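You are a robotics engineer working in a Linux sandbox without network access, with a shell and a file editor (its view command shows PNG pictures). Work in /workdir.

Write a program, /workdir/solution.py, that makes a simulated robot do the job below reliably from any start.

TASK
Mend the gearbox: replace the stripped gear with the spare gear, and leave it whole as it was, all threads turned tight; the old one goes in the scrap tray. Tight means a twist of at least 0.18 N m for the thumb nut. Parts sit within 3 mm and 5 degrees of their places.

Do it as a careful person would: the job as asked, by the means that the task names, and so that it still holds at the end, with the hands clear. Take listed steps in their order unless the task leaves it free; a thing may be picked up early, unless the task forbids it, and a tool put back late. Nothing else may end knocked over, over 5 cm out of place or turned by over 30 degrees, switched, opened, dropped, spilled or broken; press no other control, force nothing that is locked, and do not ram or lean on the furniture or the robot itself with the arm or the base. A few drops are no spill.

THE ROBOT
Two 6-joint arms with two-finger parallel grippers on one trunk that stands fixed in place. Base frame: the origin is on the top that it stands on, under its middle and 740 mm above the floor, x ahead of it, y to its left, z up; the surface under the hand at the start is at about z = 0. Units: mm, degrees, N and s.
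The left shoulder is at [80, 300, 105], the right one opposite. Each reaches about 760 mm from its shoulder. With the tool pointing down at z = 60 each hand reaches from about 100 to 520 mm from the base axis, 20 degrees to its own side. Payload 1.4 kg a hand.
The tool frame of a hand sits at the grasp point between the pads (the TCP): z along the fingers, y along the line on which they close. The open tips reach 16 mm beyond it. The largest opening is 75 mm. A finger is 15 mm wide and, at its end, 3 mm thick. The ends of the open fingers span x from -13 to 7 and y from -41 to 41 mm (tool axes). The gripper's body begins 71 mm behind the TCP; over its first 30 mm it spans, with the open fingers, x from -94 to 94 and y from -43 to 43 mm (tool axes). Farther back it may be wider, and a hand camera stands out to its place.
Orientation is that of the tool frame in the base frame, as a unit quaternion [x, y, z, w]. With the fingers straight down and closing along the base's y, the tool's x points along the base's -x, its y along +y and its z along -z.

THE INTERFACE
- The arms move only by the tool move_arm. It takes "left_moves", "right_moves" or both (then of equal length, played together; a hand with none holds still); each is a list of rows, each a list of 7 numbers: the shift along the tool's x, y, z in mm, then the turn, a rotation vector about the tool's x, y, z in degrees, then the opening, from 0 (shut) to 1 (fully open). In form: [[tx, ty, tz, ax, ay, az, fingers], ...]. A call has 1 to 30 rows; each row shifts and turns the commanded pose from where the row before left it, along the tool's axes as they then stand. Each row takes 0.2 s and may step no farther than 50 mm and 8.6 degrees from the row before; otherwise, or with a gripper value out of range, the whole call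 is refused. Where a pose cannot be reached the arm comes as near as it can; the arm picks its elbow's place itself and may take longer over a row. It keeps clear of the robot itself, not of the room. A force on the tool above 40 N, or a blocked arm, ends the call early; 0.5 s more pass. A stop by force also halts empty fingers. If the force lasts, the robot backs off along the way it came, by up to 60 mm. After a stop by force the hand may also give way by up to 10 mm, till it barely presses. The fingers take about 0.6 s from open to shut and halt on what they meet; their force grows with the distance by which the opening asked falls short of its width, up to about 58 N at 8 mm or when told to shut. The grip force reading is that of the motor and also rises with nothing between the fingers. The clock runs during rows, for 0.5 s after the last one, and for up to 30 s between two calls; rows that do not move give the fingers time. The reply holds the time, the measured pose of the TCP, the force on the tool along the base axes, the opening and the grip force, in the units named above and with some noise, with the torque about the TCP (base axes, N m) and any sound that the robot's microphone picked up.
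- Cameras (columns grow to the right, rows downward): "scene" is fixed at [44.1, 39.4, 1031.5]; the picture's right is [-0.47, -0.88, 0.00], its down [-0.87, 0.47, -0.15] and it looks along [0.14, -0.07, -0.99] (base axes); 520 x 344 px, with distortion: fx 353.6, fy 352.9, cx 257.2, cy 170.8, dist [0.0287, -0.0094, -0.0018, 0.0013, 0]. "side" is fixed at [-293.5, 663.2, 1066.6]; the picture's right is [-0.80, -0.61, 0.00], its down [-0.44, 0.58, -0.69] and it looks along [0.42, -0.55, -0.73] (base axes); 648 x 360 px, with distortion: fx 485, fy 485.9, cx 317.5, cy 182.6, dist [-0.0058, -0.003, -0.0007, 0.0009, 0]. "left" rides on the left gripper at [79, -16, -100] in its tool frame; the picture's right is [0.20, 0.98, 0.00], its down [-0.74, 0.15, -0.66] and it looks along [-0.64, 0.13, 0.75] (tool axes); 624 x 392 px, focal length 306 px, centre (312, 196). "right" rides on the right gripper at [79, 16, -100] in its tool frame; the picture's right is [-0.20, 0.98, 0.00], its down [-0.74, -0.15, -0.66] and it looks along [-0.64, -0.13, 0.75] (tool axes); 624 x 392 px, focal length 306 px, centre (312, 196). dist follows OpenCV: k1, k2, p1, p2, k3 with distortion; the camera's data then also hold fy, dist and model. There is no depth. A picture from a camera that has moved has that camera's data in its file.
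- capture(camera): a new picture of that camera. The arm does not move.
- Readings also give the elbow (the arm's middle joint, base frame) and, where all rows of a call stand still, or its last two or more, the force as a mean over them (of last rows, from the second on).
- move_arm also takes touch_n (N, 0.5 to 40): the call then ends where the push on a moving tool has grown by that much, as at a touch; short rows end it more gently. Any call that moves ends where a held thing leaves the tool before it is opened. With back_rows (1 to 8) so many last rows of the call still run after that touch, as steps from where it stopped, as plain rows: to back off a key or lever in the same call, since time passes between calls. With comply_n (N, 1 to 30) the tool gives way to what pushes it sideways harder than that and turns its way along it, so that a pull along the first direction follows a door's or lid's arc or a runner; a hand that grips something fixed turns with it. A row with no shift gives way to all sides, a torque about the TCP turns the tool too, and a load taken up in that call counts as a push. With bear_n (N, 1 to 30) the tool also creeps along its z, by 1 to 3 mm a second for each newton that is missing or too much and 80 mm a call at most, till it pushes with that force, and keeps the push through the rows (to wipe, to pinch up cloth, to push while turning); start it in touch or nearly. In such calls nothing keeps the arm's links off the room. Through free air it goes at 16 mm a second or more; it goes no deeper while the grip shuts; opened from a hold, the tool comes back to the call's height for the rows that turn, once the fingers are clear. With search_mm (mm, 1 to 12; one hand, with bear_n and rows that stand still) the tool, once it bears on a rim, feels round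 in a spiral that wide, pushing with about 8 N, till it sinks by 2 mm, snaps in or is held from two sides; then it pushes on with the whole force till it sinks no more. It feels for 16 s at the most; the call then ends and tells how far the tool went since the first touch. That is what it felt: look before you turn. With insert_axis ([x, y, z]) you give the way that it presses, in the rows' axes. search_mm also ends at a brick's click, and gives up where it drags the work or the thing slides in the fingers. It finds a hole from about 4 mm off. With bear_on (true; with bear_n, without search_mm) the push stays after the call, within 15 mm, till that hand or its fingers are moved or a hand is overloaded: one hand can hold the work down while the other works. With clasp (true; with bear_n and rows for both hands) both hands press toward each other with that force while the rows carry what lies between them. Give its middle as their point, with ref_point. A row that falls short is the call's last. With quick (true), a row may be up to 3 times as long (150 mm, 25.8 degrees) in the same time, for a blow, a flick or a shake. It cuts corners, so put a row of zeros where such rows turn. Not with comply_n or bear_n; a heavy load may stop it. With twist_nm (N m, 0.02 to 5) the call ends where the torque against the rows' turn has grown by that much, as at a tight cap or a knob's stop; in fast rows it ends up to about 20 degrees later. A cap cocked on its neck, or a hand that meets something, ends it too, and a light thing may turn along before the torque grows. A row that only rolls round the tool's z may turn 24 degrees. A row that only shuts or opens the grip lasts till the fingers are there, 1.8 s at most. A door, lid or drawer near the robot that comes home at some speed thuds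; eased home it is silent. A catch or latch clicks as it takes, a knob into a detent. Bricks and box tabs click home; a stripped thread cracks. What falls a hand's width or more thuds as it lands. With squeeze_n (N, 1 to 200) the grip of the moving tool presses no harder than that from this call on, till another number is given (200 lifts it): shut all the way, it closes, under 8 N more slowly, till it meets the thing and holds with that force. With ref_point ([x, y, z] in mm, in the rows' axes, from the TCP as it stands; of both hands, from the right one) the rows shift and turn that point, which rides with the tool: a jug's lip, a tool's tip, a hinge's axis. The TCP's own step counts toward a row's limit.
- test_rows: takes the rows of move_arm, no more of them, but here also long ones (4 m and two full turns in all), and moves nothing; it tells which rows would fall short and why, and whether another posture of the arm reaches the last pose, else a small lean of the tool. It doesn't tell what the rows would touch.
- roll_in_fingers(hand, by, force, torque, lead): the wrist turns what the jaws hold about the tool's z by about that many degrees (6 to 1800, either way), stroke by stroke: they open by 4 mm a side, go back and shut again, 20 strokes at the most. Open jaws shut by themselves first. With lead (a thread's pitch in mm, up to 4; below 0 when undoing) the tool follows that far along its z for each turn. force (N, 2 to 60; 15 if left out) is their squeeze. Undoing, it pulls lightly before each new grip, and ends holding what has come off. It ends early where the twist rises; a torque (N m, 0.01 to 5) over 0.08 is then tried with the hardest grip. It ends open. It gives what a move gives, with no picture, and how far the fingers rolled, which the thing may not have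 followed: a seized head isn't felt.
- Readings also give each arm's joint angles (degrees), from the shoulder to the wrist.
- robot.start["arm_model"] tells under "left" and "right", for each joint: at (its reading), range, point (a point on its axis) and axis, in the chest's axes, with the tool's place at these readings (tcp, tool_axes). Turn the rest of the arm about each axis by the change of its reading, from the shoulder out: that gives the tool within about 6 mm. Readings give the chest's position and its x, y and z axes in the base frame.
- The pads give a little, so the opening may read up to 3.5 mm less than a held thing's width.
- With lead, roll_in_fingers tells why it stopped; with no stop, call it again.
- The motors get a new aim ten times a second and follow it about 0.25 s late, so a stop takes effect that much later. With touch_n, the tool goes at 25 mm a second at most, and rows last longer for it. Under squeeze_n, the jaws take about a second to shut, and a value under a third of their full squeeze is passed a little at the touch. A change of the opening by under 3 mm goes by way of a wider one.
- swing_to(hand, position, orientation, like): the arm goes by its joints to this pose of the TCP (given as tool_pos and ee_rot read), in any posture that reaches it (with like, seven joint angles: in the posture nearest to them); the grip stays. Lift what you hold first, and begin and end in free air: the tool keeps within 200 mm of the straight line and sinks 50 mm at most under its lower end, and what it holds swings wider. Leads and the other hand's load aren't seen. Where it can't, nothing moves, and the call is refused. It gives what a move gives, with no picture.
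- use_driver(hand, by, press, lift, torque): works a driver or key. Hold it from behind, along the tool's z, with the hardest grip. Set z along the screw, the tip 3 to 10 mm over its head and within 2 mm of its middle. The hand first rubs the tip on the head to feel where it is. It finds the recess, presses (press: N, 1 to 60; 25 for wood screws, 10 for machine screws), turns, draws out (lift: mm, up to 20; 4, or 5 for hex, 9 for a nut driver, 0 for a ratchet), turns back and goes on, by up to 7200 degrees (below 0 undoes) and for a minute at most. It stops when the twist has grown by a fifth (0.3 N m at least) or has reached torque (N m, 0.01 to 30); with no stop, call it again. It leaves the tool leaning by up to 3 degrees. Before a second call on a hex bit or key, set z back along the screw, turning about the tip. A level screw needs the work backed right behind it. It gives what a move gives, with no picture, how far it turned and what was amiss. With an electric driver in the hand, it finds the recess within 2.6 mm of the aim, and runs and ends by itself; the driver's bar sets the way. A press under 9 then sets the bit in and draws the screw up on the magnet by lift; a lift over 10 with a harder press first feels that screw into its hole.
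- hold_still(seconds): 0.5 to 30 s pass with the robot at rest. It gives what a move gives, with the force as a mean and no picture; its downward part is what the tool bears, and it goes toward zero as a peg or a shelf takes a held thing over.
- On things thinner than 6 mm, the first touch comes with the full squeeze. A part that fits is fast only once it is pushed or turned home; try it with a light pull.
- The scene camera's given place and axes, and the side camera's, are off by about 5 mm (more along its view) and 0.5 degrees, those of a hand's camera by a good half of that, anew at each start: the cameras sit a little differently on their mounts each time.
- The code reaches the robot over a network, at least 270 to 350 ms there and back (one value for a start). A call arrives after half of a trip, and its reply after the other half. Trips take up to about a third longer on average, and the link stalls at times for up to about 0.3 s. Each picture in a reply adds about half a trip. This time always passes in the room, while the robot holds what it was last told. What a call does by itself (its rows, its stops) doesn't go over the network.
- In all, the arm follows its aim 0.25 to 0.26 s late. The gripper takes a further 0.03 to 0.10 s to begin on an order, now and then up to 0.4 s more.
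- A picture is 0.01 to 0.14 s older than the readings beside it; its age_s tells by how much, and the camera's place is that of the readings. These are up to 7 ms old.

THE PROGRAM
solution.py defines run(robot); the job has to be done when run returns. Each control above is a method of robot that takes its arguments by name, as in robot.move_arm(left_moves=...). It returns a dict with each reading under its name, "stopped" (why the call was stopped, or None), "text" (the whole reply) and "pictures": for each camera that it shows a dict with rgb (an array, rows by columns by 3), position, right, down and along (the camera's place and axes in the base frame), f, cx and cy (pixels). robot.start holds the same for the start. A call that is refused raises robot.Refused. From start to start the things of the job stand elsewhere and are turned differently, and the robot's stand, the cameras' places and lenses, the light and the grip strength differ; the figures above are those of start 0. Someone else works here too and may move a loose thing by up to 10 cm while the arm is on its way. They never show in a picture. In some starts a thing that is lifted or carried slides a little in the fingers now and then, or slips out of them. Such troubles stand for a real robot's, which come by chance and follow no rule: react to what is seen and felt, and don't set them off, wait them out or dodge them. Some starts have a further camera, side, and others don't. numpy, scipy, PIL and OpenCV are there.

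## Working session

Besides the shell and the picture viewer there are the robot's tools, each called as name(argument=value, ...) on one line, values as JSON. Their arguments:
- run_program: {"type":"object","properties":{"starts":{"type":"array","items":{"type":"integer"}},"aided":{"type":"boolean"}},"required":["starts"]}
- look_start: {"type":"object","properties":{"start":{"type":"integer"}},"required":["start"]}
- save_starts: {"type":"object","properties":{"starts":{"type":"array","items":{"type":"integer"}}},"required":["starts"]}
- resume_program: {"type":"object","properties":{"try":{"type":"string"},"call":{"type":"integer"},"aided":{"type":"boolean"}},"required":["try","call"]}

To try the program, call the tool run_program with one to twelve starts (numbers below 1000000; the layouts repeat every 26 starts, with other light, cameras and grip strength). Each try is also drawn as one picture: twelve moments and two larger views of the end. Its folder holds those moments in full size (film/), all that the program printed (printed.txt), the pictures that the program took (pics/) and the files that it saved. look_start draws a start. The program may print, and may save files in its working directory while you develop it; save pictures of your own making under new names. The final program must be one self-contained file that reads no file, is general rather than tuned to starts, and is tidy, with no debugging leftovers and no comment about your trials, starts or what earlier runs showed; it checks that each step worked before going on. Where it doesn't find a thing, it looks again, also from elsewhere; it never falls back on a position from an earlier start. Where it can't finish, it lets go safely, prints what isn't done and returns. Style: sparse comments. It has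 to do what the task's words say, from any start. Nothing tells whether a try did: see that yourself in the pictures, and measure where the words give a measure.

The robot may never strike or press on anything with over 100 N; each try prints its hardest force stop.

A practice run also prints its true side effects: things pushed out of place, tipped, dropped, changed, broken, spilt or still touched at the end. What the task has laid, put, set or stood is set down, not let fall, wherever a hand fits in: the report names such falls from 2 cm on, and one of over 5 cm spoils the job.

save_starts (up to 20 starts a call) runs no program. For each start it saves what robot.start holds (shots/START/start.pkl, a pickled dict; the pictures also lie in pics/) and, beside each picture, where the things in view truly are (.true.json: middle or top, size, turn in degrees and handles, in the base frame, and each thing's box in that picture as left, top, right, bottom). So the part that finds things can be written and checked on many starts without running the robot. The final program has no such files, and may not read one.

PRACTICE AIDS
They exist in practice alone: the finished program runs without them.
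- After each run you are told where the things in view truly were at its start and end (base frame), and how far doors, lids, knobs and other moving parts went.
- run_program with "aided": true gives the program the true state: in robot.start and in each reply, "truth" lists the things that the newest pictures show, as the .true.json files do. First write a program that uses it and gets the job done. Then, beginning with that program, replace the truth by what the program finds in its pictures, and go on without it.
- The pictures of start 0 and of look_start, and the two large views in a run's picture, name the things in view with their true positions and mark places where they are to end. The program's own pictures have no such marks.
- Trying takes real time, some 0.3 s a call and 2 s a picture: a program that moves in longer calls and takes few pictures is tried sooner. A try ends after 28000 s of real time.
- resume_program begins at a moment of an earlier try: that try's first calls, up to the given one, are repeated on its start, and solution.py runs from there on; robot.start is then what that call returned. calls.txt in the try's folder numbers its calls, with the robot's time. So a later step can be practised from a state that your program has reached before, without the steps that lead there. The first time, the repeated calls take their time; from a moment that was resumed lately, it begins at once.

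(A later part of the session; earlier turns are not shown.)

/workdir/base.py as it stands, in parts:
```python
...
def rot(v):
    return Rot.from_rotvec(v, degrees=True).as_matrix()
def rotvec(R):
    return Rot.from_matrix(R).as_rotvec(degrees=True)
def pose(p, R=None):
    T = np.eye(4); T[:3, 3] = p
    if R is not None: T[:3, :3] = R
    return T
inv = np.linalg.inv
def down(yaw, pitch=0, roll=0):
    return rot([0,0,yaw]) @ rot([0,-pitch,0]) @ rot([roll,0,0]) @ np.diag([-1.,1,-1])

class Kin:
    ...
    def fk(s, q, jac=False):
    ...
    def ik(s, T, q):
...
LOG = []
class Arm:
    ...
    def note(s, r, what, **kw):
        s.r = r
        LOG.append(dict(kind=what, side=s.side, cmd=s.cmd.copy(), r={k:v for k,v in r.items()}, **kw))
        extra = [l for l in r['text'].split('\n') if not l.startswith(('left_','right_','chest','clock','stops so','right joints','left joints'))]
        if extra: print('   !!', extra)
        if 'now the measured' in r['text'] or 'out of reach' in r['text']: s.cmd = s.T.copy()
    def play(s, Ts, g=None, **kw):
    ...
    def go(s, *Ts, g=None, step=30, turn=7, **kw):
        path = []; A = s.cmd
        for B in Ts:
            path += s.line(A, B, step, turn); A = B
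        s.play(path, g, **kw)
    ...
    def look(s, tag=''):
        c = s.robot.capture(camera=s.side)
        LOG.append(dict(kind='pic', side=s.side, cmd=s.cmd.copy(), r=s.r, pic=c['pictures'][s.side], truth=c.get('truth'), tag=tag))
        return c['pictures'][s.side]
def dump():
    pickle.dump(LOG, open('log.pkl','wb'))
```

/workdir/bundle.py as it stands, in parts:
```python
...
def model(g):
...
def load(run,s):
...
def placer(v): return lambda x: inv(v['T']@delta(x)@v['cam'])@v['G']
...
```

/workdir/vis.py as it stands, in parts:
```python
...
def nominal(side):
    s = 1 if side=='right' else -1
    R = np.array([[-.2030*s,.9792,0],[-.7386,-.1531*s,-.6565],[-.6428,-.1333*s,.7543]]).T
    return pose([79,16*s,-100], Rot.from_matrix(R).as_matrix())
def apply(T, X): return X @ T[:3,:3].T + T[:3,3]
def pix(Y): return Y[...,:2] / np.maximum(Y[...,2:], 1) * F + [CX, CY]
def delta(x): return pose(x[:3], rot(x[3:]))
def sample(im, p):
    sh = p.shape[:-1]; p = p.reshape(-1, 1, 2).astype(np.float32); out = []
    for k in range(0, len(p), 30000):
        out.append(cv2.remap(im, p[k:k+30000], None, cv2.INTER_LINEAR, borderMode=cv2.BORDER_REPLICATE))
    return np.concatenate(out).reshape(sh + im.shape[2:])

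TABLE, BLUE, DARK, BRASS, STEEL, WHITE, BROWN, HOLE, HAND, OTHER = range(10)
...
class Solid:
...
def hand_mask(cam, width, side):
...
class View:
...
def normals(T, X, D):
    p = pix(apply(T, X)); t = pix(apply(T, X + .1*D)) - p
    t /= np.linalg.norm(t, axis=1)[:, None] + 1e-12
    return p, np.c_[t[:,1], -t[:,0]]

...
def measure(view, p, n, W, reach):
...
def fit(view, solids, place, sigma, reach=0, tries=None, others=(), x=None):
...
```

View /workdir/v/a.png

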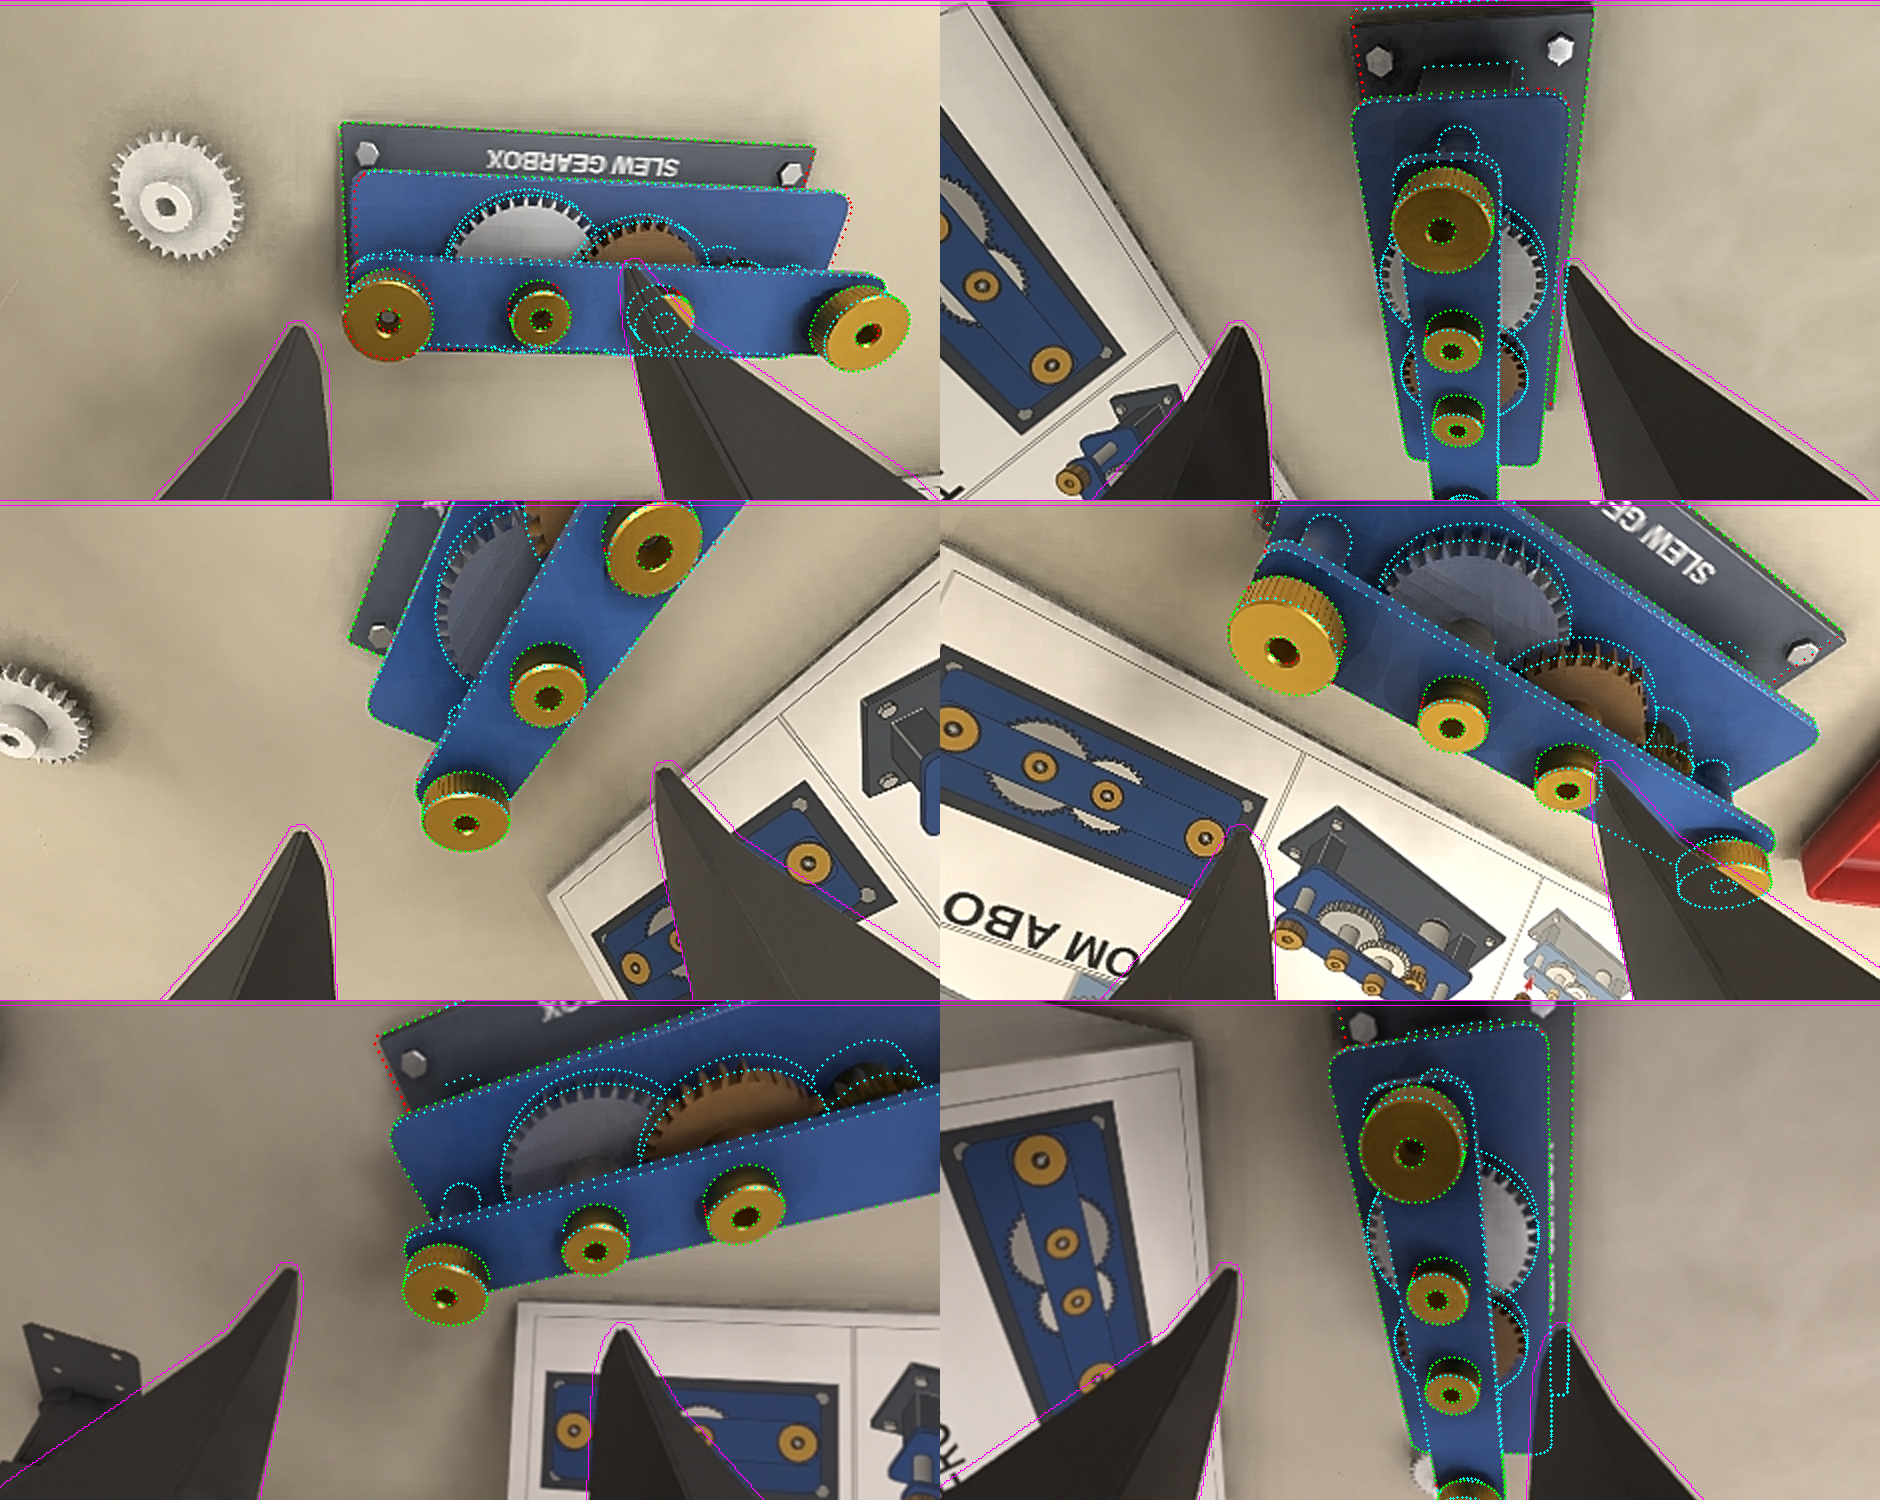

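```bash
cd /workdir; cat > errm.py <<'EOF'
from bundle import *
g,V=pickle.load(open('bundle.pkl','rb'))
g.update(Bu=96,Bv=40.2,Bz=4.5,dc=7,pc=7)
S=model(g)
W=sum([load('005',s) for s in (0,1,9)],[])
for v,w in zip(V,W):
    v['x'],v['f'],n,i=fit(w['view'],S,placer(w),[10,10,10,4,4,4],x=v['x']); v['H']=i['H']
pickle.dump((g,V),open('bundle2.pkl','wb'))
print(np.mean([v['f'] for v in V]))
EOF
python3 errm.py; cat > errm2.py <<'EOF'
from vis import *
from scipy.optimize import least_squares
g,V=pickle.load(open('bundle2.pkl','rb'))
for s in (0,1,9):
    U=[v for v in V if v['s']==s][:35]; side=U[0]['side']
    kin=Kin(pickle.load(open(f'shots/{s}/start.pkl','rb')),side)
    print('start',s)
    for k,v in enumerate(U):
        Tt=v['T']@delta(v['x']); q=np.array(v['r'][side+'_joint angles'])[[0,1,3,4,5,6]]
        v['q']=kin.ik(v['T'],q)[0]; v['dq']=kin.ik(Tt,q)[0]-v['q']; v['Tt']=Tt
        if s==0 or k%4==0: print(v['q'].round(0),'dp',(Tt[:3,3]-v['T'][:3,3]).round(1),'dr',rotvec(Tt[:3,:3]@v['T'][:3,:3].T).round(1),'dq',v['dq'].round(1),np.sqrt(np.diag(inv(v['H']))).max().round(2))
EOF
python3 errm2.py
```

```text
0.9172569361696807
start 0
[39. 10. 90. 84. 94. 93.] dp [ 2.6 -6.  -1.1] dr [-2.8  1.2  2.7] dq [-0.3  2.4 -2.6  2.7  1.7 -2.9] 0.31
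[39.  6. 95. 79. 89. 86.] dp [ 1.7 -6.3 -3.4] dr [-3.6  1.3  2.9] dq [ 0.1  2.9 -2.7  3.1  2.1 -2.8] 0.27
[31.  2. 98. 81. 93. 87.] dp [ 0.8 -4.4 -1.5] dr [-2.7  1.6  2.9] dq [ 0.2  2.5 -2.4  2.4  1.7 -2.6] 0.42
[ 26.  -7. 106.  76.  89.  86.] dp [-0.4 -4.2 -3.1] dr [-2.9  1.5  2.8] dq [ 0.4  2.4 -1.9  2.2  1.7 -2.5] 0.48
[ 28.  -8. 105.  77. 104.  72.] dp [ 0.6 -4.8 -0.8] dr [-2.9  2.3  2.5] dq [ 0.   2.6 -2.1  2.3  1.3 -2.7] 0.53
[38. 10. 89. 82. 86. 62.] dp [ 4.2 -6.8 -1.8] dr [-3.   1.   2.7] dq [-0.3  2.8 -2.9  2.9  1.8 -2.9] 0.33
[39.  8. 91. 81. 90. 71.] dp [ 3.2 -6.3 -2.5] dr [-3.5  1.5  2.6] dq [-0.1  3.2 -3.1  3.3  1.9 -2.7] 0.29
[30.  3. 98. 79. 86. 52.] dp [ 1.5 -5.2 -1.4] dr [-3.   1.8  2.9] dq [ 0.2  3.  -2.8  3.   1.7 -2.7] 0.28
[ 32. -11. 109.  70. 104.  60.] dp [ 1.1 -6.3 -2.2] dr [-3.5  2.3  2.4] dq [-0.3  2.7 -2.   2.3  1.2 -3.1] 0.41
[ 15.  -7. 109.  77.  79.  45.] dp [ 0.1 -2.4 -0.6] dr [-2.3  1.9  2.9] dq [ 0.9  2.8 -2.5  2.5  1.7 -2. ] 0.35
[40. 12. 89. 82. 86. 38.] dp [ 5.2 -7.  -0.5] dr [-2.8  1.2  2.8] dq [-0.4  2.9 -3.1  3.2  1.6 -3.1] 0.3
[34.  7. 93. 78. 88. 34.] dp [ 2.2 -5.4 -0.6] dr [-3.1  1.8  3. ] dq [ 0.1  3.  -3.1  3.3  1.5 -2.9] 0.24
[36.  6. 93. 81. 89. 22.] dp [ 4.6 -6.3  0.3] dr [-3.2  1.6  2.6] dq [-0.2  3.1 -3.1  3.2  1.7 -2.7] 0.29
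[ 34. -18. 117.  61.  93.  19.] dp [ 1.7 -5.4 -3.1] dr [-3.9  1.7  2.3] dq [ 0.2  3.  -1.9  2.4  1.4 -2.7] 0.37
[21.  7. 96. 84. 81.  8.] dp [ 2.8 -2.9  1.9] dr [-2.4  1.5  3. ] dq [ 0.8  2.7 -3.   2.8  1.9 -2. ] 0.34
[44. 11. 88. 80. 91. 15.] dp [ 5.3 -7.   0.3] dr [-3.3  1.3  2.8] dq [-0.4  2.8 -3.   3.3  1.5 -3.2] 0.28
[40.  9. 92. 78. 87. -4.] dp [ 4.6 -6.1  0.2] dr [-3.4  1.1  2.9] dq [-0.   2.8 -2.8  3.2  1.9 -2.8] 0.23
[40. 11. 88. 83. 92. -6.] dp [ 5.  -4.7  1.7] dr [-3.2  1.3  2.9] dq [ 0.1  2.8 -3.   3.1  1.8 -2.7] 0.29
[35.  6. 96. 83. 93. -6.] dp [ 4.6 -3.6  2.6] dr [-3.3  1.7  2.9] dq [ 0.5  3.1 -3.   3.1  2.  -2.2] 0.37
[ 21. -16. 114.  64.  79. -16.] dp [ 0.4 -4.1 -1.6] dr [-3.6  1.8  2.3] dq [ 1.   2.8 -2.2  2.7  2.3 -2. ] 0.4
[ 48.  19.  79.  85.  93. -11.] dp [ 6.7 -5.9  0.8] dr [-3.3  0.8  2.8] dq [-0.3  2.6 -2.9  3.1  1.9 -2.9] 0.35
[ 41.   7.  91.  81.  87. -35.] dp [ 4.5 -5.   1. ] dr [-3.6  0.9  2.9] dq [ 0.3  2.7 -2.7  3.2  2.2 -2.6] 0.49
[ 42.   5.  96.  76.  94. -28.] dp [ 5.1 -6.1  1.1] dr [-3.8  1.2  2.6] dq [-0.1  2.7 -2.5  3.   2.  -2.7] 0.35
[ 30. -15. 114.  64.  84. -35.] dp [ 2.1 -5.1 -1.5] dr [-3.8  1.3  2.3] dq [ 0.5  2.6 -1.9  2.5  2.1 -2.4] 0.36
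[ 31.  -7. 106.  74.  91. -44.] dp [ 2.9 -4.8  1.2] dr [-3.5  1.4  2.4] dq [ 0.4  2.4 -2.   2.5  2.1 -2.2] 0.39
[ 49.  11.  88.  80.  92. -41.] dp [ 6.6 -5.4  0.7] dr [-3.7  0.4  2.6] dq [-0.2  2.4 -2.4  2.9  2.1 -2.8] 0.51
[ 46.   8.  91.  80.  89. -53.] dp [ 5.  -4.9  0.5] dr [-3.9  0.5  2.8] dq [ 0.2  2.5 -2.3  3.   2.4 -2.5] 0.55
[ 38.   3.  97.  79.  85. -53.] dp [ 3.8 -4.6  0.6] dr [-3.4  0.9  3. ] dq [ 0.4  2.4 -2.1  2.7  2.2 -2.6] 0.43
[ 33. -14. 114.  67.  89. -60.] dp [ 2.4 -4.4 -0.2] dr [-3.9  1.1  2.5] dq [ 0.5  2.4 -1.7  2.4  2.2 -2.5] 0.35
[ 32. -12. 112.  72.  87. -69.] dp [ 2.7 -4.4  0.6] dr [-3.8  1.2  2.7] dq [ 0.5  2.4 -1.9  2.6  2.3 -2.5] 0.32
[ 49.  11.  88.  84.  92. -87.] dp [ 6.3 -4.4  0.5] dr [-3.2  0.3  2.6] dq [-0.3  2.  -2.   2.4  2.2 -2.7] 0.37
[ 47.   1.  99.  74.  89. -77.] dp [ 4.2 -5.3 -1.5] dr [-4.   0.5  2.9] dq [ 0.   2.2 -1.7  2.7  2.2 -3. ] 0.49
[ 42.   2.  98.  81.  92. -77.] dp [ 4.9 -2.8  1.1] dr [-3.5  0.8  3. ] dq [ 0.3  2.4 -2.1  2.5  2.2 -2.6] 0.28
[ 34. -11. 111.  71.  83. -85.] dp [ 2.9 -4.5 -0.7] dr [-3.9  0.8  2.6] dq [ 0.5  2.4 -1.8  2.5  2.5 -2.5] 0.33
[ 36. -12. 111.  74.  95. -82.] dp [ 3.2 -3.7  1.2] dr [-3.9  1.2  2.7] dq [ 0.4  2.3 -1.8  2.5  2.2 -2.5] 0.42
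start 1
[34.  9. 90. 84. 94. 94.] dp [-0.5  2.5  0.5] dr [ 0.  -1.3  1. ] dq [ 0.9 -0.7  0.5 -1.   0.7 -0.1] 0.33
[ 22.  10.  87.  77. 104.  73.] dp [-1.1  1.5  2. ] dr [-0.2 -1.   1. ] dq [ 0.6 -0.9  0.6 -0.7  0.6 -0.5] 0.57
[ 26.   3.  96.  69. 104.  61.] dp [-1.2  1.6  1.9] dr [-0.4 -1.1  0.8] dq [ 0.8 -0.8  0.6 -0.6  0.8 -0.2] 0.58
[29. 12. 86. 83. 89. 22.] dp [-0.2  3.7 -0.3] dr [-0.8 -1.7  0.9] dq [ 1.5 -0.5  0.4 -1.   1.5  0.6] 0.3
[38. 17. 81. 84. 92. -1.] dp [ 0.6  4.3 -0.5] dr [-0.5 -1.3  1.1] dq [ 1.2  0.1 -0.1 -0.7  1.2  0.2] 0.28
[ 44.  12.  89.  78.  94. -19.] dp [-0.2  3.6  0.5] dr [-0.5 -1.2  1. ] dq [ 1.2 -0.  -0.  -0.4  1.2  0.2] 0.3
[ 20.   8.  89.  72.  80. -42.] dp [-0.3  2.1  2.2] dr [-1.  -1.3  0.9] dq [ 1.1 -0.7  0.4 -0.5  1.4 -0.1] 0.34
[ 25.  -3. 103.  62.  81. -59.] dp [-1.1  3.5  2.5] dr [-1.2 -1.3  1. ] dq [ 1.6 -0.5  0.2 -0.3  1.8  0. ] 0.36
[ 37.  13.  85.  84.  92. -73.] dp [-0.7  4.   1.6] dr [-0.3 -1.7  1. ] dq [ 1.4 -0.8  0.8 -1.1  1.3  0.4] 0.34
start 9
[ 39.  10.  89.  85.  86. -94.] dp [-4.7 -0.7  2.7] dr [-2.  -0.9  3.2] dq [ 0.  -2.2  1.7 -1.7 -1.2  3.1] 0.33
[ 52.   4.  94.  77.  76. -72.] dp [-6.1 -2.2  3.4] dr [-1.6  0.2  2.6] dq [ 0.6 -1.7  1.1 -1.4 -0.7  3.4] 0.59
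[ 48.  -1. 100.  69.  76. -60.] dp [-6.9 -3.2  4.1] dr [-1.5  0.5  2.3] dq [ 0.8 -1.4  0.6 -0.8 -0.6  3.5] 0.58
[ 44.  11.  88.  82.  91. -22.] dp [-5.6 -5.3  1.4] dr [-2.   0.   2.7] dq [ 0.3 -1.1  0.7 -0.9 -1.4  3. ] 0.31
[35. 17. 81. 85. 88.  1.] dp [-2.6 -4.5  1.8] dr [-1.8 -0.7  2.9] dq [-0.1 -1.5  1.3 -1.5 -1.2  2.8] 0.29
[34. 11. 87. 81. 94. 30.] dp [-3.8 -6.2  2.9] dr [-2.4 -0.6  2.5] dq [ 0.2 -1.7  1.3 -1.3 -1.5  2.7] 0.45
[50.  7. 92. 75. 87. 31.] dp [-4.3 -6.   3.1] dr [-1.7  0.4  2.8] dq [ 0.4 -0.9  0.5 -0.8 -1.   3.3] 0.4
[44.  2. 99. 71. 92. 65.] dp [-3.2 -4.9  5.5] dr [-2.7  0.   2.3] dq [ 0.1 -1.8  1.  -1.1 -1.6  2.7] 0.32
[42.  7. 93. 81. 95. 81.] dp [-1.9 -5.1  3.6] dr [-2.6 -0.4  2.8] dq [ 0.  -1.7  1.3 -1.4 -1.6  2.8] 0.47
```

```bash
cd /workdir; cat > errm3.py <<'EOF'
from vis import *
from scipy.optimize import least_squares
g,V=pickle.load(open('bundle2.pkl','rb'))
for s in (0,1,9):
    U=[v for v in V if v['s']==s][:35]; side=U[0]['side']
    kin=Kin(pickle.load(open(f'shots/{s}/start.pkl','rb')),side)
    print('start',s)
    for k,v in enumerate(U):
        v['Tt']=v['T']@delta(v['x']); q=np.array(v['r'][side+'_joint angles'])[[0,1,3,4,5,6]]
        v['q']=kin.ik(v['T'],q)[0]; v['sg']=np.sign(v['q']-U[k-1]['q']) if k else 0*q
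    G=U[0]['G']
    def pred(x,v):
        q=v['q']; a2=np.radians(q[1]); a3=np.radians(q[1]+q[2])
        dq=x[:6]+x[18:24]*v['sg']; dq[1]+=x[24]*np.sin(a2); dq[2]+=x[25]*np.cos(a3); dq[0]+=x[26]*(q[0]-35)/20; dq[5]+=x[27]*q[5]/90
        return G@delta(x[6:12])@inv(G)@kin.fk(q+dq)@delta(x[12:18])
    def res(x):
        R=[]
        for v in U:
            D=inv(pred(x,v))@v['Tt']; R.append(np.r_[v['Tt'][:3,:3]@D[:3,3],v['Tt'][:3,:3]@rotvec(D[:3,:3])])
        return np.array(R)
    J=list(range(6));Bt=[6,7,8];Br=[9,10,11];Tt=[12,13,14];Tr=[15,16,17];BL=list(range(18,24))
    for name,k in (('joints',J),('j+Bt',J+Bt),('j+Tt',J+Tt),('j+Bt+Tt',J+Bt+Tt),('B+Tt',Bt+Br+Tt),('all',J+Bt+Br+Tt+Tr),('j+Bt+Tt+bl',J+Bt+Tt+BL),('j+bl+flex',J+Bt+Tt+BL+[24,25,26,27]),('all',list(range(28)))):
        def full(y): x=np.zeros(28); x[k]=y; return x
        r=least_squares(lambda y:np.r_[(res(full(y))/[.5,.5,.5,.2,.2,.2]).ravel(),y/10],np.zeros(len(k)))
        print(name,'rms',np.sqrt((res(full(r.x))**2).mean(0)),r.x.round(1))
EOF
python3 errm3.py
```

```text
start 0
joints rms [1.17 1.5  1.37 0.3  0.27 0.18] [ 0.1  2.6 -2.3  2.8  1.8 -2.6]
j+Bt rms [1.02 0.64 0.44 0.29 0.26 0.18] [  0.4   0.8  -4.1   6.4   1.9  -2.3  -4.7   9.1 -16. ]
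j+Tt rms [0.98 1.37 1.34 0.3  0.27 0.16] [-0.1  2.5 -2.   2.4  1.8 -2.8  0.   1.2 -1.6]
j+Bt+Tt rms [0.54 0.56 0.47 0.29 0.27 0.16] [  0.1   0.7  -3.4   5.8   1.9  -2.6  -5.4   8.5 -15.7  -0.5   1.   -2.5]
B+Tt rms [2.72 1.51 2.31 0.48 0.49 0.35] [12.4  0.1 -7.6 -1.3 -3.2  2.4  0.3 -0.6 -7.1]
all rms [0.53 0.52 0.4  0.21 0.22 0.14] [ -0.6  -0.1  -1.9   4.4   1.4  -1.4  -5.5   7.8 -13.4   0.   -0.7   0.7  -0.5  -0.1  -3.3  -0.    0.3  -1.3]
j+Bt+Tt+bl rms [0.31 0.42 0.43 0.26 0.23 0.11] [  0.1   0.8  -2.9   5.1   1.9  -2.6  -4.7   7.7 -12.5  -0.3   1.   -2.1  -0.2  -0.    0.   -0.1  -0.1  -0. ]
j+bl+flex rms [0.31 0.37 0.4  0.26 0.22 0.11] [ 0.3  0.9 -0.9  3.2  1.9 -2.5 -3.4  7.3 -5.  -0.5  0.9 -2.9 -0.1 -0.   0.  -0.1 -0.1 -0.1  0.1  1.1 -0.2  0.1]
all rms [0.3  0.36 0.33 0.16 0.15 0.1 ] [-0.5  0.6 -1.   3.2  1.4 -1.3 -4.4  6.3 -6.6  0.2 -0.5  0.7 -0.5 -0.1 -3.5 -0.   0.3 -1.3 -0.1 -0.1  0.  -0.1 -0.1 -0.1 -0.2  0.3 -0.2  0. ]
start 1
joints rms [0.72 0.91 0.66 0.34 0.27 0.16] [ 1.2 -0.7  0.5 -0.8  1.2  0. ]
j+Bt rms [0.63 0.67 0.58 0.33 0.25 0.16] [ 0.4 -0.1  1.1 -2.   1.1 -0.7 -4.8 -1.6  5.5]
j+Tt rms [0.48 0.75 0.67 0.33 0.27 0.16] [ 1.1 -0.7  1.3 -1.6  1.2 -0.  -0.8  0.1 -3.3]
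j+Bt+Tt rms [0.35 0.55 0.59 0.33 0.26 0.16] [ 0.3 -0.4  0.6 -1.2  1.1 -0.8 -4.8 -0.5  0.1 -0.7  0.4 -1.9]
B+Tt rms [0.51 0.89 0.51 0.31 0.26 0.15] [ 0.7  3.2 -3.5  0.6 -1.4  1.  -0.9 -0.2 -4.7]
all rms [0.33 0.55 0.33 0.21 0.22 0.13] [ 0.5 -0.2  0.9 -1.3  0.5 -0.5 -0.2 -0.1  1.6  0.3 -0.8 -0.4 -0.7  0.  -2.3 -0.1  0.3 -0.5]
j+Bt+Tt+bl rms [0.33 0.36 0.54 0.32 0.24 0.12] [ 0.3 -0.   0.2 -1.1  1.1 -0.9 -5.3 -1.9  0.5 -0.5  0.4 -1.4 -0.1 -0.   0.  -0.  -0.1 -0. ]
j+bl+flex rms [0.32 0.36 0.49 0.31 0.24 0.11] [ 0.2  0.3 -1.5 -0.   1.1 -0.9 -5.8 -2.9 -4.3 -0.6  0.4 -1.5 -0.1 -0.   0.  -0.  -0.1 -0.   0.3 -1.9 -0.1  0. ]
all rms [0.3  0.34 0.28 0.2  0.2  0.08] [ 0.5  0.4  0.2 -1.1  0.5 -0.5 -0.7 -1.8  2.3  0.4 -0.8 -0.4 -0.6 -0.  -1.8 -0.1  0.3 -0.5 -0.1 -0.  -0.  -0.  -0.1 -0.  -0.1 -0.3 -0.1 -0. ]
start 9
joints rms [0.8  0.94 0.88 0.33 0.29 0.16] [ 0.2 -1.5  1.  -1.1 -1.4  2.9]
j+Bt rms [0.58 0.66 0.52 0.32 0.28 0.15] [-0.2 -0.2  1.1 -2.6 -1.4  2.5  2.4 -6.6  7. ]
j+Tt rms [0.61 0.92 0.89 0.33 0.29 0.16] [ 0.2 -1.6  1.5 -1.6 -1.4  2.9 -0.6 -0.  -2. ]
j+Bt+Tt rms [0.47 0.55 0.51 0.31 0.27 0.15] [-0.5 -0.2  0.5 -1.9 -1.5  2.2  4.  -6.1  0.5 -0.3 -0.4 -3.7]
B+Tt rms [1.77 0.9  1.34 0.36 0.53 0.31] [ 8.8  4.2 -6.   1.6 -1.4  2.4 -0.9 -1.7 -9.3]
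all rms [0.47 0.57 0.4  0.26 0.23 0.16] [-0.4 -0.4 -0.4 -1.2 -2.   1.3  0.2 -7.6 -4.6 -0.3  0.6  0.4 -0.3 -0.9 -3.7  0.   0.2 -0.7]
j+Bt+Tt+bl rms [0.35 0.47 0.44 0.28 0.25 0.12] [-0.5 -0.   1.  -2.6 -1.5  2.2  4.2 -7.   3.7 -0.3 -0.4 -3.4 -0.1 -0.  -0.  -0.1 -0.1 -0.1]
j+bl+flex rms [0.35 0.47 0.44 0.28 0.25 0.12] [-0.5  0.1 -0.2 -1.7 -1.5  2.2  4.1 -7.3 -0.1 -0.3 -0.4 -3.4 -0.1 -0.  -0.1 -0.1 -0.1 -0.1 -0.1 -1.1  0.  -0.1]
all rms [0.34 0.47 0.31 0.23 0.21 0.12] [-0.4  0.1 -0.5 -1.6 -2.1  1.4  0.3 -9.1 -1.4 -0.2  0.6  0.4 -0.3 -0.9 -3.4  0.   0.2 -0.7 -0.1 -0.  -0.  -0.  -0.1 -0.1  0.1 -0.5 -0.1 -0. ]
```

```bash
cd /workdir; cat > proto.py <<'EOF'
OUTLINE = np.array([[-40.1, 0.72, -28.93], [-8.81, -1.06, 7.97], [3.35, -0.92, 13.78], [7.67, 0.09, 13.02], [7.79, 1.74, 12.76], [7.65, 6.52, -13.54], [7.86, 18.37, -42.18], [-40.1, 0.83, -28.92], [-4.46, -1.14, 10.92], [3.39, -0.42, 13.61], [7.47, 0.11, 12.86], [7.94, 1.86, 12.83], [7.83, 6.6, -13.41], [7.98, 18.47, -42.15]]).reshape(2,7,3)
def mount(rgb, side):
    sg = 1 if side == 'right' else -1
    X, D = [], []
    for V, k in zip(OUTLINE, (sg, -sg)):
        V = (V + [0, 37.4, 0]) * [1, k, 1]
        for a, b, n in zip(V[:-1], V[1:], (24, 3, 0, 2, 12, 14)):
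            X += [a + (b-a) * (.08 + .84*(i+.5)/n) for i in range(n)]; D += [k*(b-a)/np.linalg.norm(b-a)] * n
    X, D = np.array(X), np.array(D); C = nominal(side)
    view = View(rgb, np.zeros((392,624), np.uint8)); lum = cv2.GaussianBlur(view.feat[...,1], (0,0), 1.5)
    p, n = normals(inv(C), X, D); Y = apply(inv(C), X)
    grid = np.mgrid[-6:6.1:.75, -6:6.1:.75, -14:14.1:1.5].reshape(3,-1).T
    P = pix(Y[None] - grid[:,None])
    x = np.r_[grid[np.clip(sample(lum, P + 2*n) - sample(lum, P - 2*n), -.2, .4).mean(1).argmax()], 0, 0, 0]
    for reach, scale in ((5, 2), (3, 1), (2, .5)):
        p, n = normals(inv(C @ delta(x)), X, D); q, w = measure(view, p, n, np.tile([0, 1.], (len(p), 1)), reach)
        resid = lambda y: ((pix(apply(inv(C @ delta(y)), X)) - q) * n).sum(1)
        x, _ = solve(resid, x, np.array([3, 3, 6, .15, .15, .15]), w, scale)
    return C @ delta(x), ((np.abs(resid(x)) < .8) & (w > .3)).mean(), x

def nut(x=0, z=0):
    return [Solid(BRASS, z+5.7, z+13.8, x, 12.55, hole=3.4), Solid(OTHER, z, z+5.7, x, 7, edges=False)]
def plate(z=0):
    return [Solid(BLUE, z, z+3.8, 0, 83.8, 13.85, 7)] + [Solid(BRASS, z+3.8, z+13, x, 8.75, hole=3.2) for x in (-10.75, 27.05)]
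def frame():
    S = [Solid(DARK, 0, 4.5, 0, 96, 40.2, .5), Solid(BLUE, 48.3, 52, 0, 86.1, 32, 7)]
    for s in (-1, 1):
        S += [Solid(OTHER, 52, 81, 72*s, 6, edges=False), Solid(DARK, 5, 47, 72*s, 7, 18, .5, edges=False)]
    S += [Solid(OTHER, 52, 60, 27, 28.5, edges=False), Solid(OTHER, 52, 69, -44, 12, edges=False), Solid(OTHER, 52, 80, 27, 8, edges=False)]
    return S
def oldgear(): return [Solid(OTHER, 61, 69, -10.7, 24, edges=False), Solid(OTHER, 52, 80, -10.7, 8, edges=False)]

class Hand(Arm):
    def __init__(s, robot, side):
        super().__init__(robot, side)
        s.cam = nominal(side); s.obs = []; s.cal = np.zeros(15); s.local = np.zeros(6); s.seen_at = None
    def joints(s, T=None): return s.kin.ik(s.T if T is None else T, s.q)[0]
    def model(s, q, c=None):
        c = s.cal if c is None else c
        return pose(c[6:9]) @ s.kin.fk(q + c[:6]) @ delta(c[9:])
    def fix(s, T):
        if s.seen_at is None: return np.zeros(6)
        return s.local * np.exp(-(np.linalg.norm(T[:3,3] - s.seen_at[:3,3])/80)**2)
    @property
    def tool(s):
        T = s.model(s.joints()); d = s.fix(T)
        return pose(T[:3,3] + d[:3], rot(d[3:]) @ T[:3,:3])
    def solve(s, T, q=None):
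        d = s.fix(T); T = pose(T[:3,3] - d[:3], rot(-d[3:]) @ T[:3,:3])
        q = s.kin.ik(pose(-s.cal[6:9]) @ T @ inv(delta(s.cal[9:])), (s.q if q is None else q) + s.cal[:6])[0] - s.cal[:6]
        return q
    def aim(s, T): return s.kin.fk(s.solve(T))
    def learn(s, T, H):
        q = s.joints(); L = np.linalg.cholesky(inv(inv(H) + np.diag([.5,.5,.5,.15,.15,.15])**2)).T
        s.obs.append((q, T, L))
        sig = np.array([3]*6 + [8]*3 + [1, 1, 2, .3, .3, .3])
        def res(c):
            r = []
            for q, T, L in s.obs[-25:]:
                D = inv(s.model(q, c)) @ T; r.append(L @ np.r_[D[:3,3], rotvec(D[:3,:3])])
            return np.concatenate(r)
        for _ in range(2):
            r = res(s.cal); J = np.stack([(res(s.cal + .01*e) - r)/.01 for e in np.eye(15)], 1)
            s.cal = s.cal - np.linalg.solve(J.T @ J + np.diag(1/sig**2), J.T @ r + s.cal/sig**2)
        M = s.model(q); s.local = np.r_[T[:3,3] - M[:3,3], rotvec(T[:3,:3] @ M[:3,:3].T)]; s.seen_at = T
    def view(s, tag=''):
        return View(s.look(tag)['rgb'], hand_mask(s.cam, s.width, s.side))
    def register(s, G, solids, wide=False, tag='', others=()):
        v = s.view(tag); T = s.tool
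        place = lambda x: inv(T @ delta(x) @ s.cam) @ G
        others = [(so, inv(s.cam) @ H) for so, H in others]
        if wide:
            x, f, n, i = fit(v, solids, place, [10,10,10,4,4,4], 44, [np.array([0,0,z,0,0,a]) for z in (0,-8,8) for a in (0,-4,4)], others)
        else:
            x, f, n, i = fit(v, solids, place, [3,3,3,.6,.6,.6], 10, None, others)
        print(f'reg {tag} f={f:.2f} n={n}', x)
        if f > .55: s.learn(T @ delta(x), i['H'])
        LOG[-1].update(tool=s.tool, cam=s.cam, G=G)
        return v
    def jgo(s, T, g=None):
        q0 = s.joints(s.cmd); q1 = s.solve(T); E = s.kin.fk(q1)
        n = int(np.ceil(max(np.abs(q1-q0).max()/5, np.linalg.norm(E[:3,3]-s.cmd[:3,3])/25, np.linalg.norm(rotvec(E[:3,:3].T@s.cmd[:3,:3]))/5, 1)))
        s.play([s.kin.fk(q0+(q1-q0)*i/n) for i in range(1,n+1)], g)
    def miss(s, T):
        A = s.tool; return np.r_[T[:3,3] - A[:3,3], rotvec(T[:3,:3] @ A[:3,:3].T)]
    def settle(s, T, tol=.5, tries=8, g=None):
        for k in range(tries):
            e = s.miss(T)
            if np.abs(e[:3]).max() < tol and np.abs(e[3:]).max() < .6: break
            q = s.joints(s.cmd) + (s.solve(T) - s.joints()) * (.8 if k else 1)
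            s.go(s.kin.fk(q), g=g, step=10)
        print('  settle', k, s.miss(T))
    def tool_call(s, name, **kw):
        r = getattr(s.robot, name)(**kw); s.note(r, name); s.cmd = s.T.copy()
        return r
EOF
cat > exp3.py <<'EOF'
def run(robot):
    tr = {t['name']: t for t in robot.start['truth']}
    g = tr['bearing plate']; G = pose([*g['centre'][:2], 0], rot([0,0,g['yaw']]))
    side = 'left' if G[1,3] > 0 else 'right'
    a = Hand(robot, side); base = a.kin.P[0]
    try:
        a.cam, f, x = mount(robot.start['pictures'][side]['rgb'], side); print('mount', f, x)
        p = a.T[:3,3].copy(); p[:2] = base[:2] + (p[:2]-base[:2])*0.8; p[2] = 150
        a.jgo(pose(p, down(0)))
        az = lambda p: np.degrees(np.arctan2(p[1]-base[1], p[0]-base[0]))
        S = frame() + oldgear() + plate(81.7) + nut(-72, 85.3) + nut(72, 85.3)
        for k, (u, dy) in enumerate(((0,0), (40,-50), (-30,50))):
            p = apply(G, np.array([u,0,140.])); yaw = az(p) + dy
            a.jgo(pose(p - rot([0,0,yaw])[:,0]*15, down(yaw))); a.register(G, S, k == 0)
        N = apply(G, np.array([72,0,0.])); R = down(az(N)); 
        at = lambda z: pose(N + [0,0,z] - R @ [1.5,0,0], R)
        a.jgo(at(125), g=.55); a.settle(at(125), 1); a.register(G, S)
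        a.settle(at(104)); a.register(G, S); a.settle(at(104)); a.register(G, S)
        a.play([a.cmd]*2, g=0, squeeze_n=20); a.register(G, S, tag='gripped'); print(a.width, a.r[side+'_grasp_force'], a.miss(at(104)))
        for k in range(8):
            r = a.tool_call('roll_in_fingers', hand=side, by=-360, lead=-1, force=30)
            print(a.width, a.r['clock'], a.miss(at(104)))
            a.register(G, S[:-2], tag='rolled')
            print([(t['centre'], t['yaw']) for t in LOG[-1]['truth'] if t['name']=='thumb nut'])
            if a.width < 26: break
        print(r['text'])
    finally:
        dump()
EOF
cat > mk.sh <<'EOF'
#!/bin/bash
cat "$@" | grep -v -E "^from (base|vis|proto) import" > solution.py
EOF
chmod +x mk.sh; ./mk.sh base.py vis.py proto.py exp3.py
```

```text
(no output)
```

run_program(starts=[0], aided=true)

```text
start 0: the program ran to its end; ended at 294 s after 24 calls; force stops 0; side effects: none; picture: runs/006_start0/film.png
truly, at the start (base frame, mm): output gear middle [280.0, -164.0, 66.0], turned -90.0 degrees; spare gear middle [268.0, -291.0, 14.0], turned 103.0 degrees; bearing plate middle [280.0, -137.0, 87.0], turned -90.0 degrees; thumb nut middle [280.0, -65.0, 92.0], turned -90.0 degrees; thumb nut middle [280.0, -209.0, 92.0], turned -90.0 degrees; stripped gear middle [280.0, -126.0, 66.0], turned -90.0 degrees; scrap top [145.0, 133.0, 4.0], turned -123.0 degrees; gearbox leaflet middle [520.0, -37.0, 133.0], turned -83.0 degrees; scrap tray middle [145.0, 133.0, 14.0], turned -123.0 degrees; box of circlips middle [650.0, -488.0, 37.0], turned -92.0 degrees; cross screwdriver middle [390.0, 699.0, 101.0], turned -90.0 degrees; box of motor brushes middle [658.0, -623.0, 37.0], turned -87.0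 degrees
truly, at the end (base frame, mm): motor pinion middle [280.0, -93.0, 61.0], turned -90.0 degrees; output gear middle [280.0, -164.0, 66.0], turned -90.0 degrees; spare gear middle [268.0, -291.0, 14.0], turned 103.0 degrees; bearing plate middle [280.0, -137.0, 87.0], turned -90.0 degrees; thumb nut middle [280.0, -65.0, 92.0], turned -90.0 degrees; thumb nut middle [280.0, -209.0, 92.0], turned 2.0 degrees; stripped gear middle [280.0, -126.0, 66.0], turned -90.0 degrees; scrap top [145.0, 133.0, 4.0], turned -123.0 degrees; gearbox leaflet middle [520.0, -37.0, 133.0], turned -83.0 degrees; scrap tray middle [145.0, 133.0, 14.0], turned -123.0 degrees; cross screwdriver middle [390.0, 699.0, 101.0], turned -90.0 degrees; tool block middle [390.0, 740.0, 35.0], turned -90.0 degrees
mount 0.9545454545454546 [-0.1   2.37 -3.84  0.01  0.03  0.1 ]
reg  f=0.94 n=339 [-0.28 -7.59 -1.    1.72  3.18 -2.62]
reg  f=0.94 n=366 [ 1.1   0.59  0.4  -0.22  0.11  0.04]
reg  f=0.93 n=302 [ 0.77  0.55  0.39  0.25  0.38 -0.06]
  settle 0 [-0.01 -0.81  0.22  0.13 -0.27 -0.34]
reg  f=0.91 n=436 [-0.34  1.21 -0.71 -0.16  0.04 -0.16]
  settle 3 [ 0.13  0.41 -0.09 -0.09  0.07  0.1 ]
reg  f=0.94 n=449 [-0.23  0.27 -0.33 -0.06 -0.05 -0.07]
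  settle 0 [ 0.02  0.07 -0.42 -0.17  0.09  0.03]
reg  f=0.93 n=446 [-0.   -0.01  0.01 -0.01  0.   -0.  ]
reg gripped f=0.92 n=428 [ 0.21 -0.38  0.04 -0.    0.11  0.22]
24.3 17.0 [ 0.25 -0.47 -0.46 -0.22 -0.14  0.35]
   !! ['fingers rolled: -113.0', 'strokes: 5']
74.9 104.6 [   3.59    2.84   -2.31    2.82   -2.45 -130.8 ]
reg rolled f=0.89 n=276 [ 0.36  1.09  0.55 -0.05  0.42 -0.04]
[([280.0, -65.0, 92.0], -90.0), ([280.0, -209.0, 92.0], 19.0)]
   !! ['fingers rolled: -3.0', 'strokes: 3']
74.3 170.9 [   7.29    2.11   -6.95    3.25   -4.04 -132.26]
reg rolled f=0.89 n=328 [-0.19  0.37  0.24 -0.18  0.14  0.12]
[([280.0, -65.0, 92.0], -90.0), ([280.0, -209.0, 92.0], 20.0)]
   !! ['fingers rolled: -3.0', 'strokes: 3']
74.9 243.9 [  13.17    3.12   -7.91    3.68   -5.42 -133.32]
reg rolled f=0.89 n=369 [-0.12  0.19 -0.18  0.02  0.03  0.13]
[([280.0, -65.0, 92.0], -90.0), ([280.0, -209.0, 92.0], 19.0)]
   !! ['fingers rolled: 0.0', 'strokes: 0', 'stopped: the grip shut on nothing']
0.0 293.9 [  19.59   -6.75   -2.22    2.76   -3.52 -135.07]
reg rolled f=0.92 n=462 [-0.43 -0.93  0.04  0.09 -0.14 -0.12]
[([280.0, -65.0, 92.0], -90.0), ([280.0, -209.0, 92.0], 2.0)]
clock: 293.9
left_tool_pos: [397.1, 296.8, 109.6]
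left_ee_rot: [-0.001, 1.0, -0.001, -0.012]
left_wrist_force: [-0.2, -0.2, -0.4]
left_mean force: [-0.01, -0.16, -0.08]
left_wrist_torque: [0.0, -0.04, 0.01]
left_width: 74.8
left_grasp_force: 0.1
left_joint angles: [0.4, 25.8, 0.0, 76.6, 79.0, 89.8, 0.5]
left_elbow: [193.8, 301.3, 343.3]
right_tool_pos: [258.2, -196.3, 106.6]
right_ee_rot: [0.976, -0.215, 0.012, -0.005]
right_wrist_force: [0.2, 0.1, 0.4]
right_mean force: [-0.07, 0.05, 0.1]
right_wrist_torque: [0.02, 0.01, 0.01]
right_width: 0.0
right_grasp_force: 23.9
right_joint angles: [38.2, -17.1, 0.0, 123.4, 72.4, 90.7, -116.9]
right_elbow: [16.1, -336.0, 357.5]
chest position: [0.2, 0.0, 104.8]
chest axes: [[1.0, 0.0, 0.0], [0.0, 1.0, 0.0], [0.0, 0.0, 1.0]]
fingers rolled: 0.0
strokes: 0
stopped: the grip shut on nothing
```

```bash
cd /workdir; head -50 $(ls -d runs/* | tail -1)/printed.txt
```

```text
mount 0.9545454545454546 [-0.1   2.37 -3.84  0.01  0.03  0.1 ]
reg  f=0.94 n=339 [-0.28 -7.59 -1.    1.72  3.18 -2.62]
reg  f=0.94 n=366 [ 1.1   0.59  0.4  -0.22  0.11  0.04]
reg  f=0.93 n=302 [ 0.77  0.55  0.39  0.25  0.38 -0.06]
  settle 0 [-0.01 -0.81  0.22  0.13 -0.27 -0.34]
reg  f=0.91 n=436 [-0.34  1.21 -0.71 -0.16  0.04 -0.16]
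  settle 3 [ 0.13  0.41 -0.09 -0.09  0.07  0.1 ]
reg  f=0.94 n=449 [-0.23  0.27 -0.33 -0.06 -0.05 -0.07]
  settle 0 [ 0.02  0.07 -0.42 -0.17  0.09  0.03]
reg  f=0.93 n=446 [-0.   -0.01  0.01 -0.01  0.   -0.  ]
reg gripped f=0.92 n=428 [ 0.21 -0.38  0.04 -0.    0.11  0.22]
24.3 17.0 [ 0.25 -0.47 -0.46 -0.22 -0.14  0.35]
   !! ['fingers rolled: -113.0', 'strokes: 5']
74.9 104.6 [   3.59    2.84   -2.31    2.82   -2.45 -130.8 ]
reg rolled f=0.89 n=276 [ 0.36  1.09  0.55 -0.05  0.42 -0.04]
[([280.0, -65.0, 92.0], -90.0), ([280.0, -209.0, 92.0], 19.0)]
   !! ['fingers rolled: -3.0', 'strokes: 3']
74.3 170.9 [   7.29    2.11   -6.95    3.25   -4.04 -132.26]
reg rolled f=0.89 n=328 [-0.19  0.37  0.24 -0.18  0.14  0.12]
[([280.0, -65.0, 92.0], -90.0), ([280.0, -209.0, 92.0], 20.0)]
   !! ['fingers rolled: -3.0', 'strokes: 3']
74.9 243.9 [  13.17    3.12   -7.91    3.68   -5.42 -133.32]
reg rolled f=0.89 n=369 [-0.12  0.19 -0.18  0.02  0.03  0.13]
[([280.0, -65.0, 92.0], -90.0), ([280.0, -209.0, 92.0], 19.0)]
   !! ['fingers rolled: 0.0', 'strokes: 0', 'stopped: the grip shut on nothing']
0.0 293.9 [  19.59   -6.75   -2.22    2.76   -3.52 -135.07]
reg rolled f=0.92 n=462 [-0.43 -0.93  0.04  0.09 -0.14 -0.12]
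[([280.0, -65.0, 92.0], -90.0), ([280.0, -209.0, 92.0], 2.0)]
clock: 293.9
left_tool_pos: [397.1, 296.8, 109.6]
left_ee_rot: [-0.001, 1.0, -0.001, -0.012]
left_wrist_force: [-0.2, -0.2, -0.4]
left_mean force: [-0.01, -0.16, -0.08]
left_wrist_torque: [0.0, -0.04, 0.01]
left_width: 74.8
left_grasp_force: 0.1
left_joint angles: [0.4, 25.8, 0.0, 76.6, 79.0, 89.8, 0.5]
left_elbow: [193.8, 301.3, 343.3]
right_tool_pos: [258.2, -196.3, 106.6]
right_ee_rot: [0.976, -0.215, 0.012, -0.005]
right_wrist_force: [0.2, 0.1, 0.4]
right_mean force: [-0.07, 0.05, 0.1]
right_wrist_torque: [0.02, 0.01, 0.01]
right_width: 0.0
right_grasp_force: 23.9
right_joint angles: [38.2, -17.1, 0.0, 123.4, 72.4, 90.7, -116.9]
right_elbow: [16.1, -336.0, 357.5]
chest position: [0.2, 0.0, 104.8]
chest axes: [[1.0, 0.0, 0.0], [0.0, 1.0, 0.0], [0.0, 0.0, 1.0]]
fingers rolled: 0.0
```

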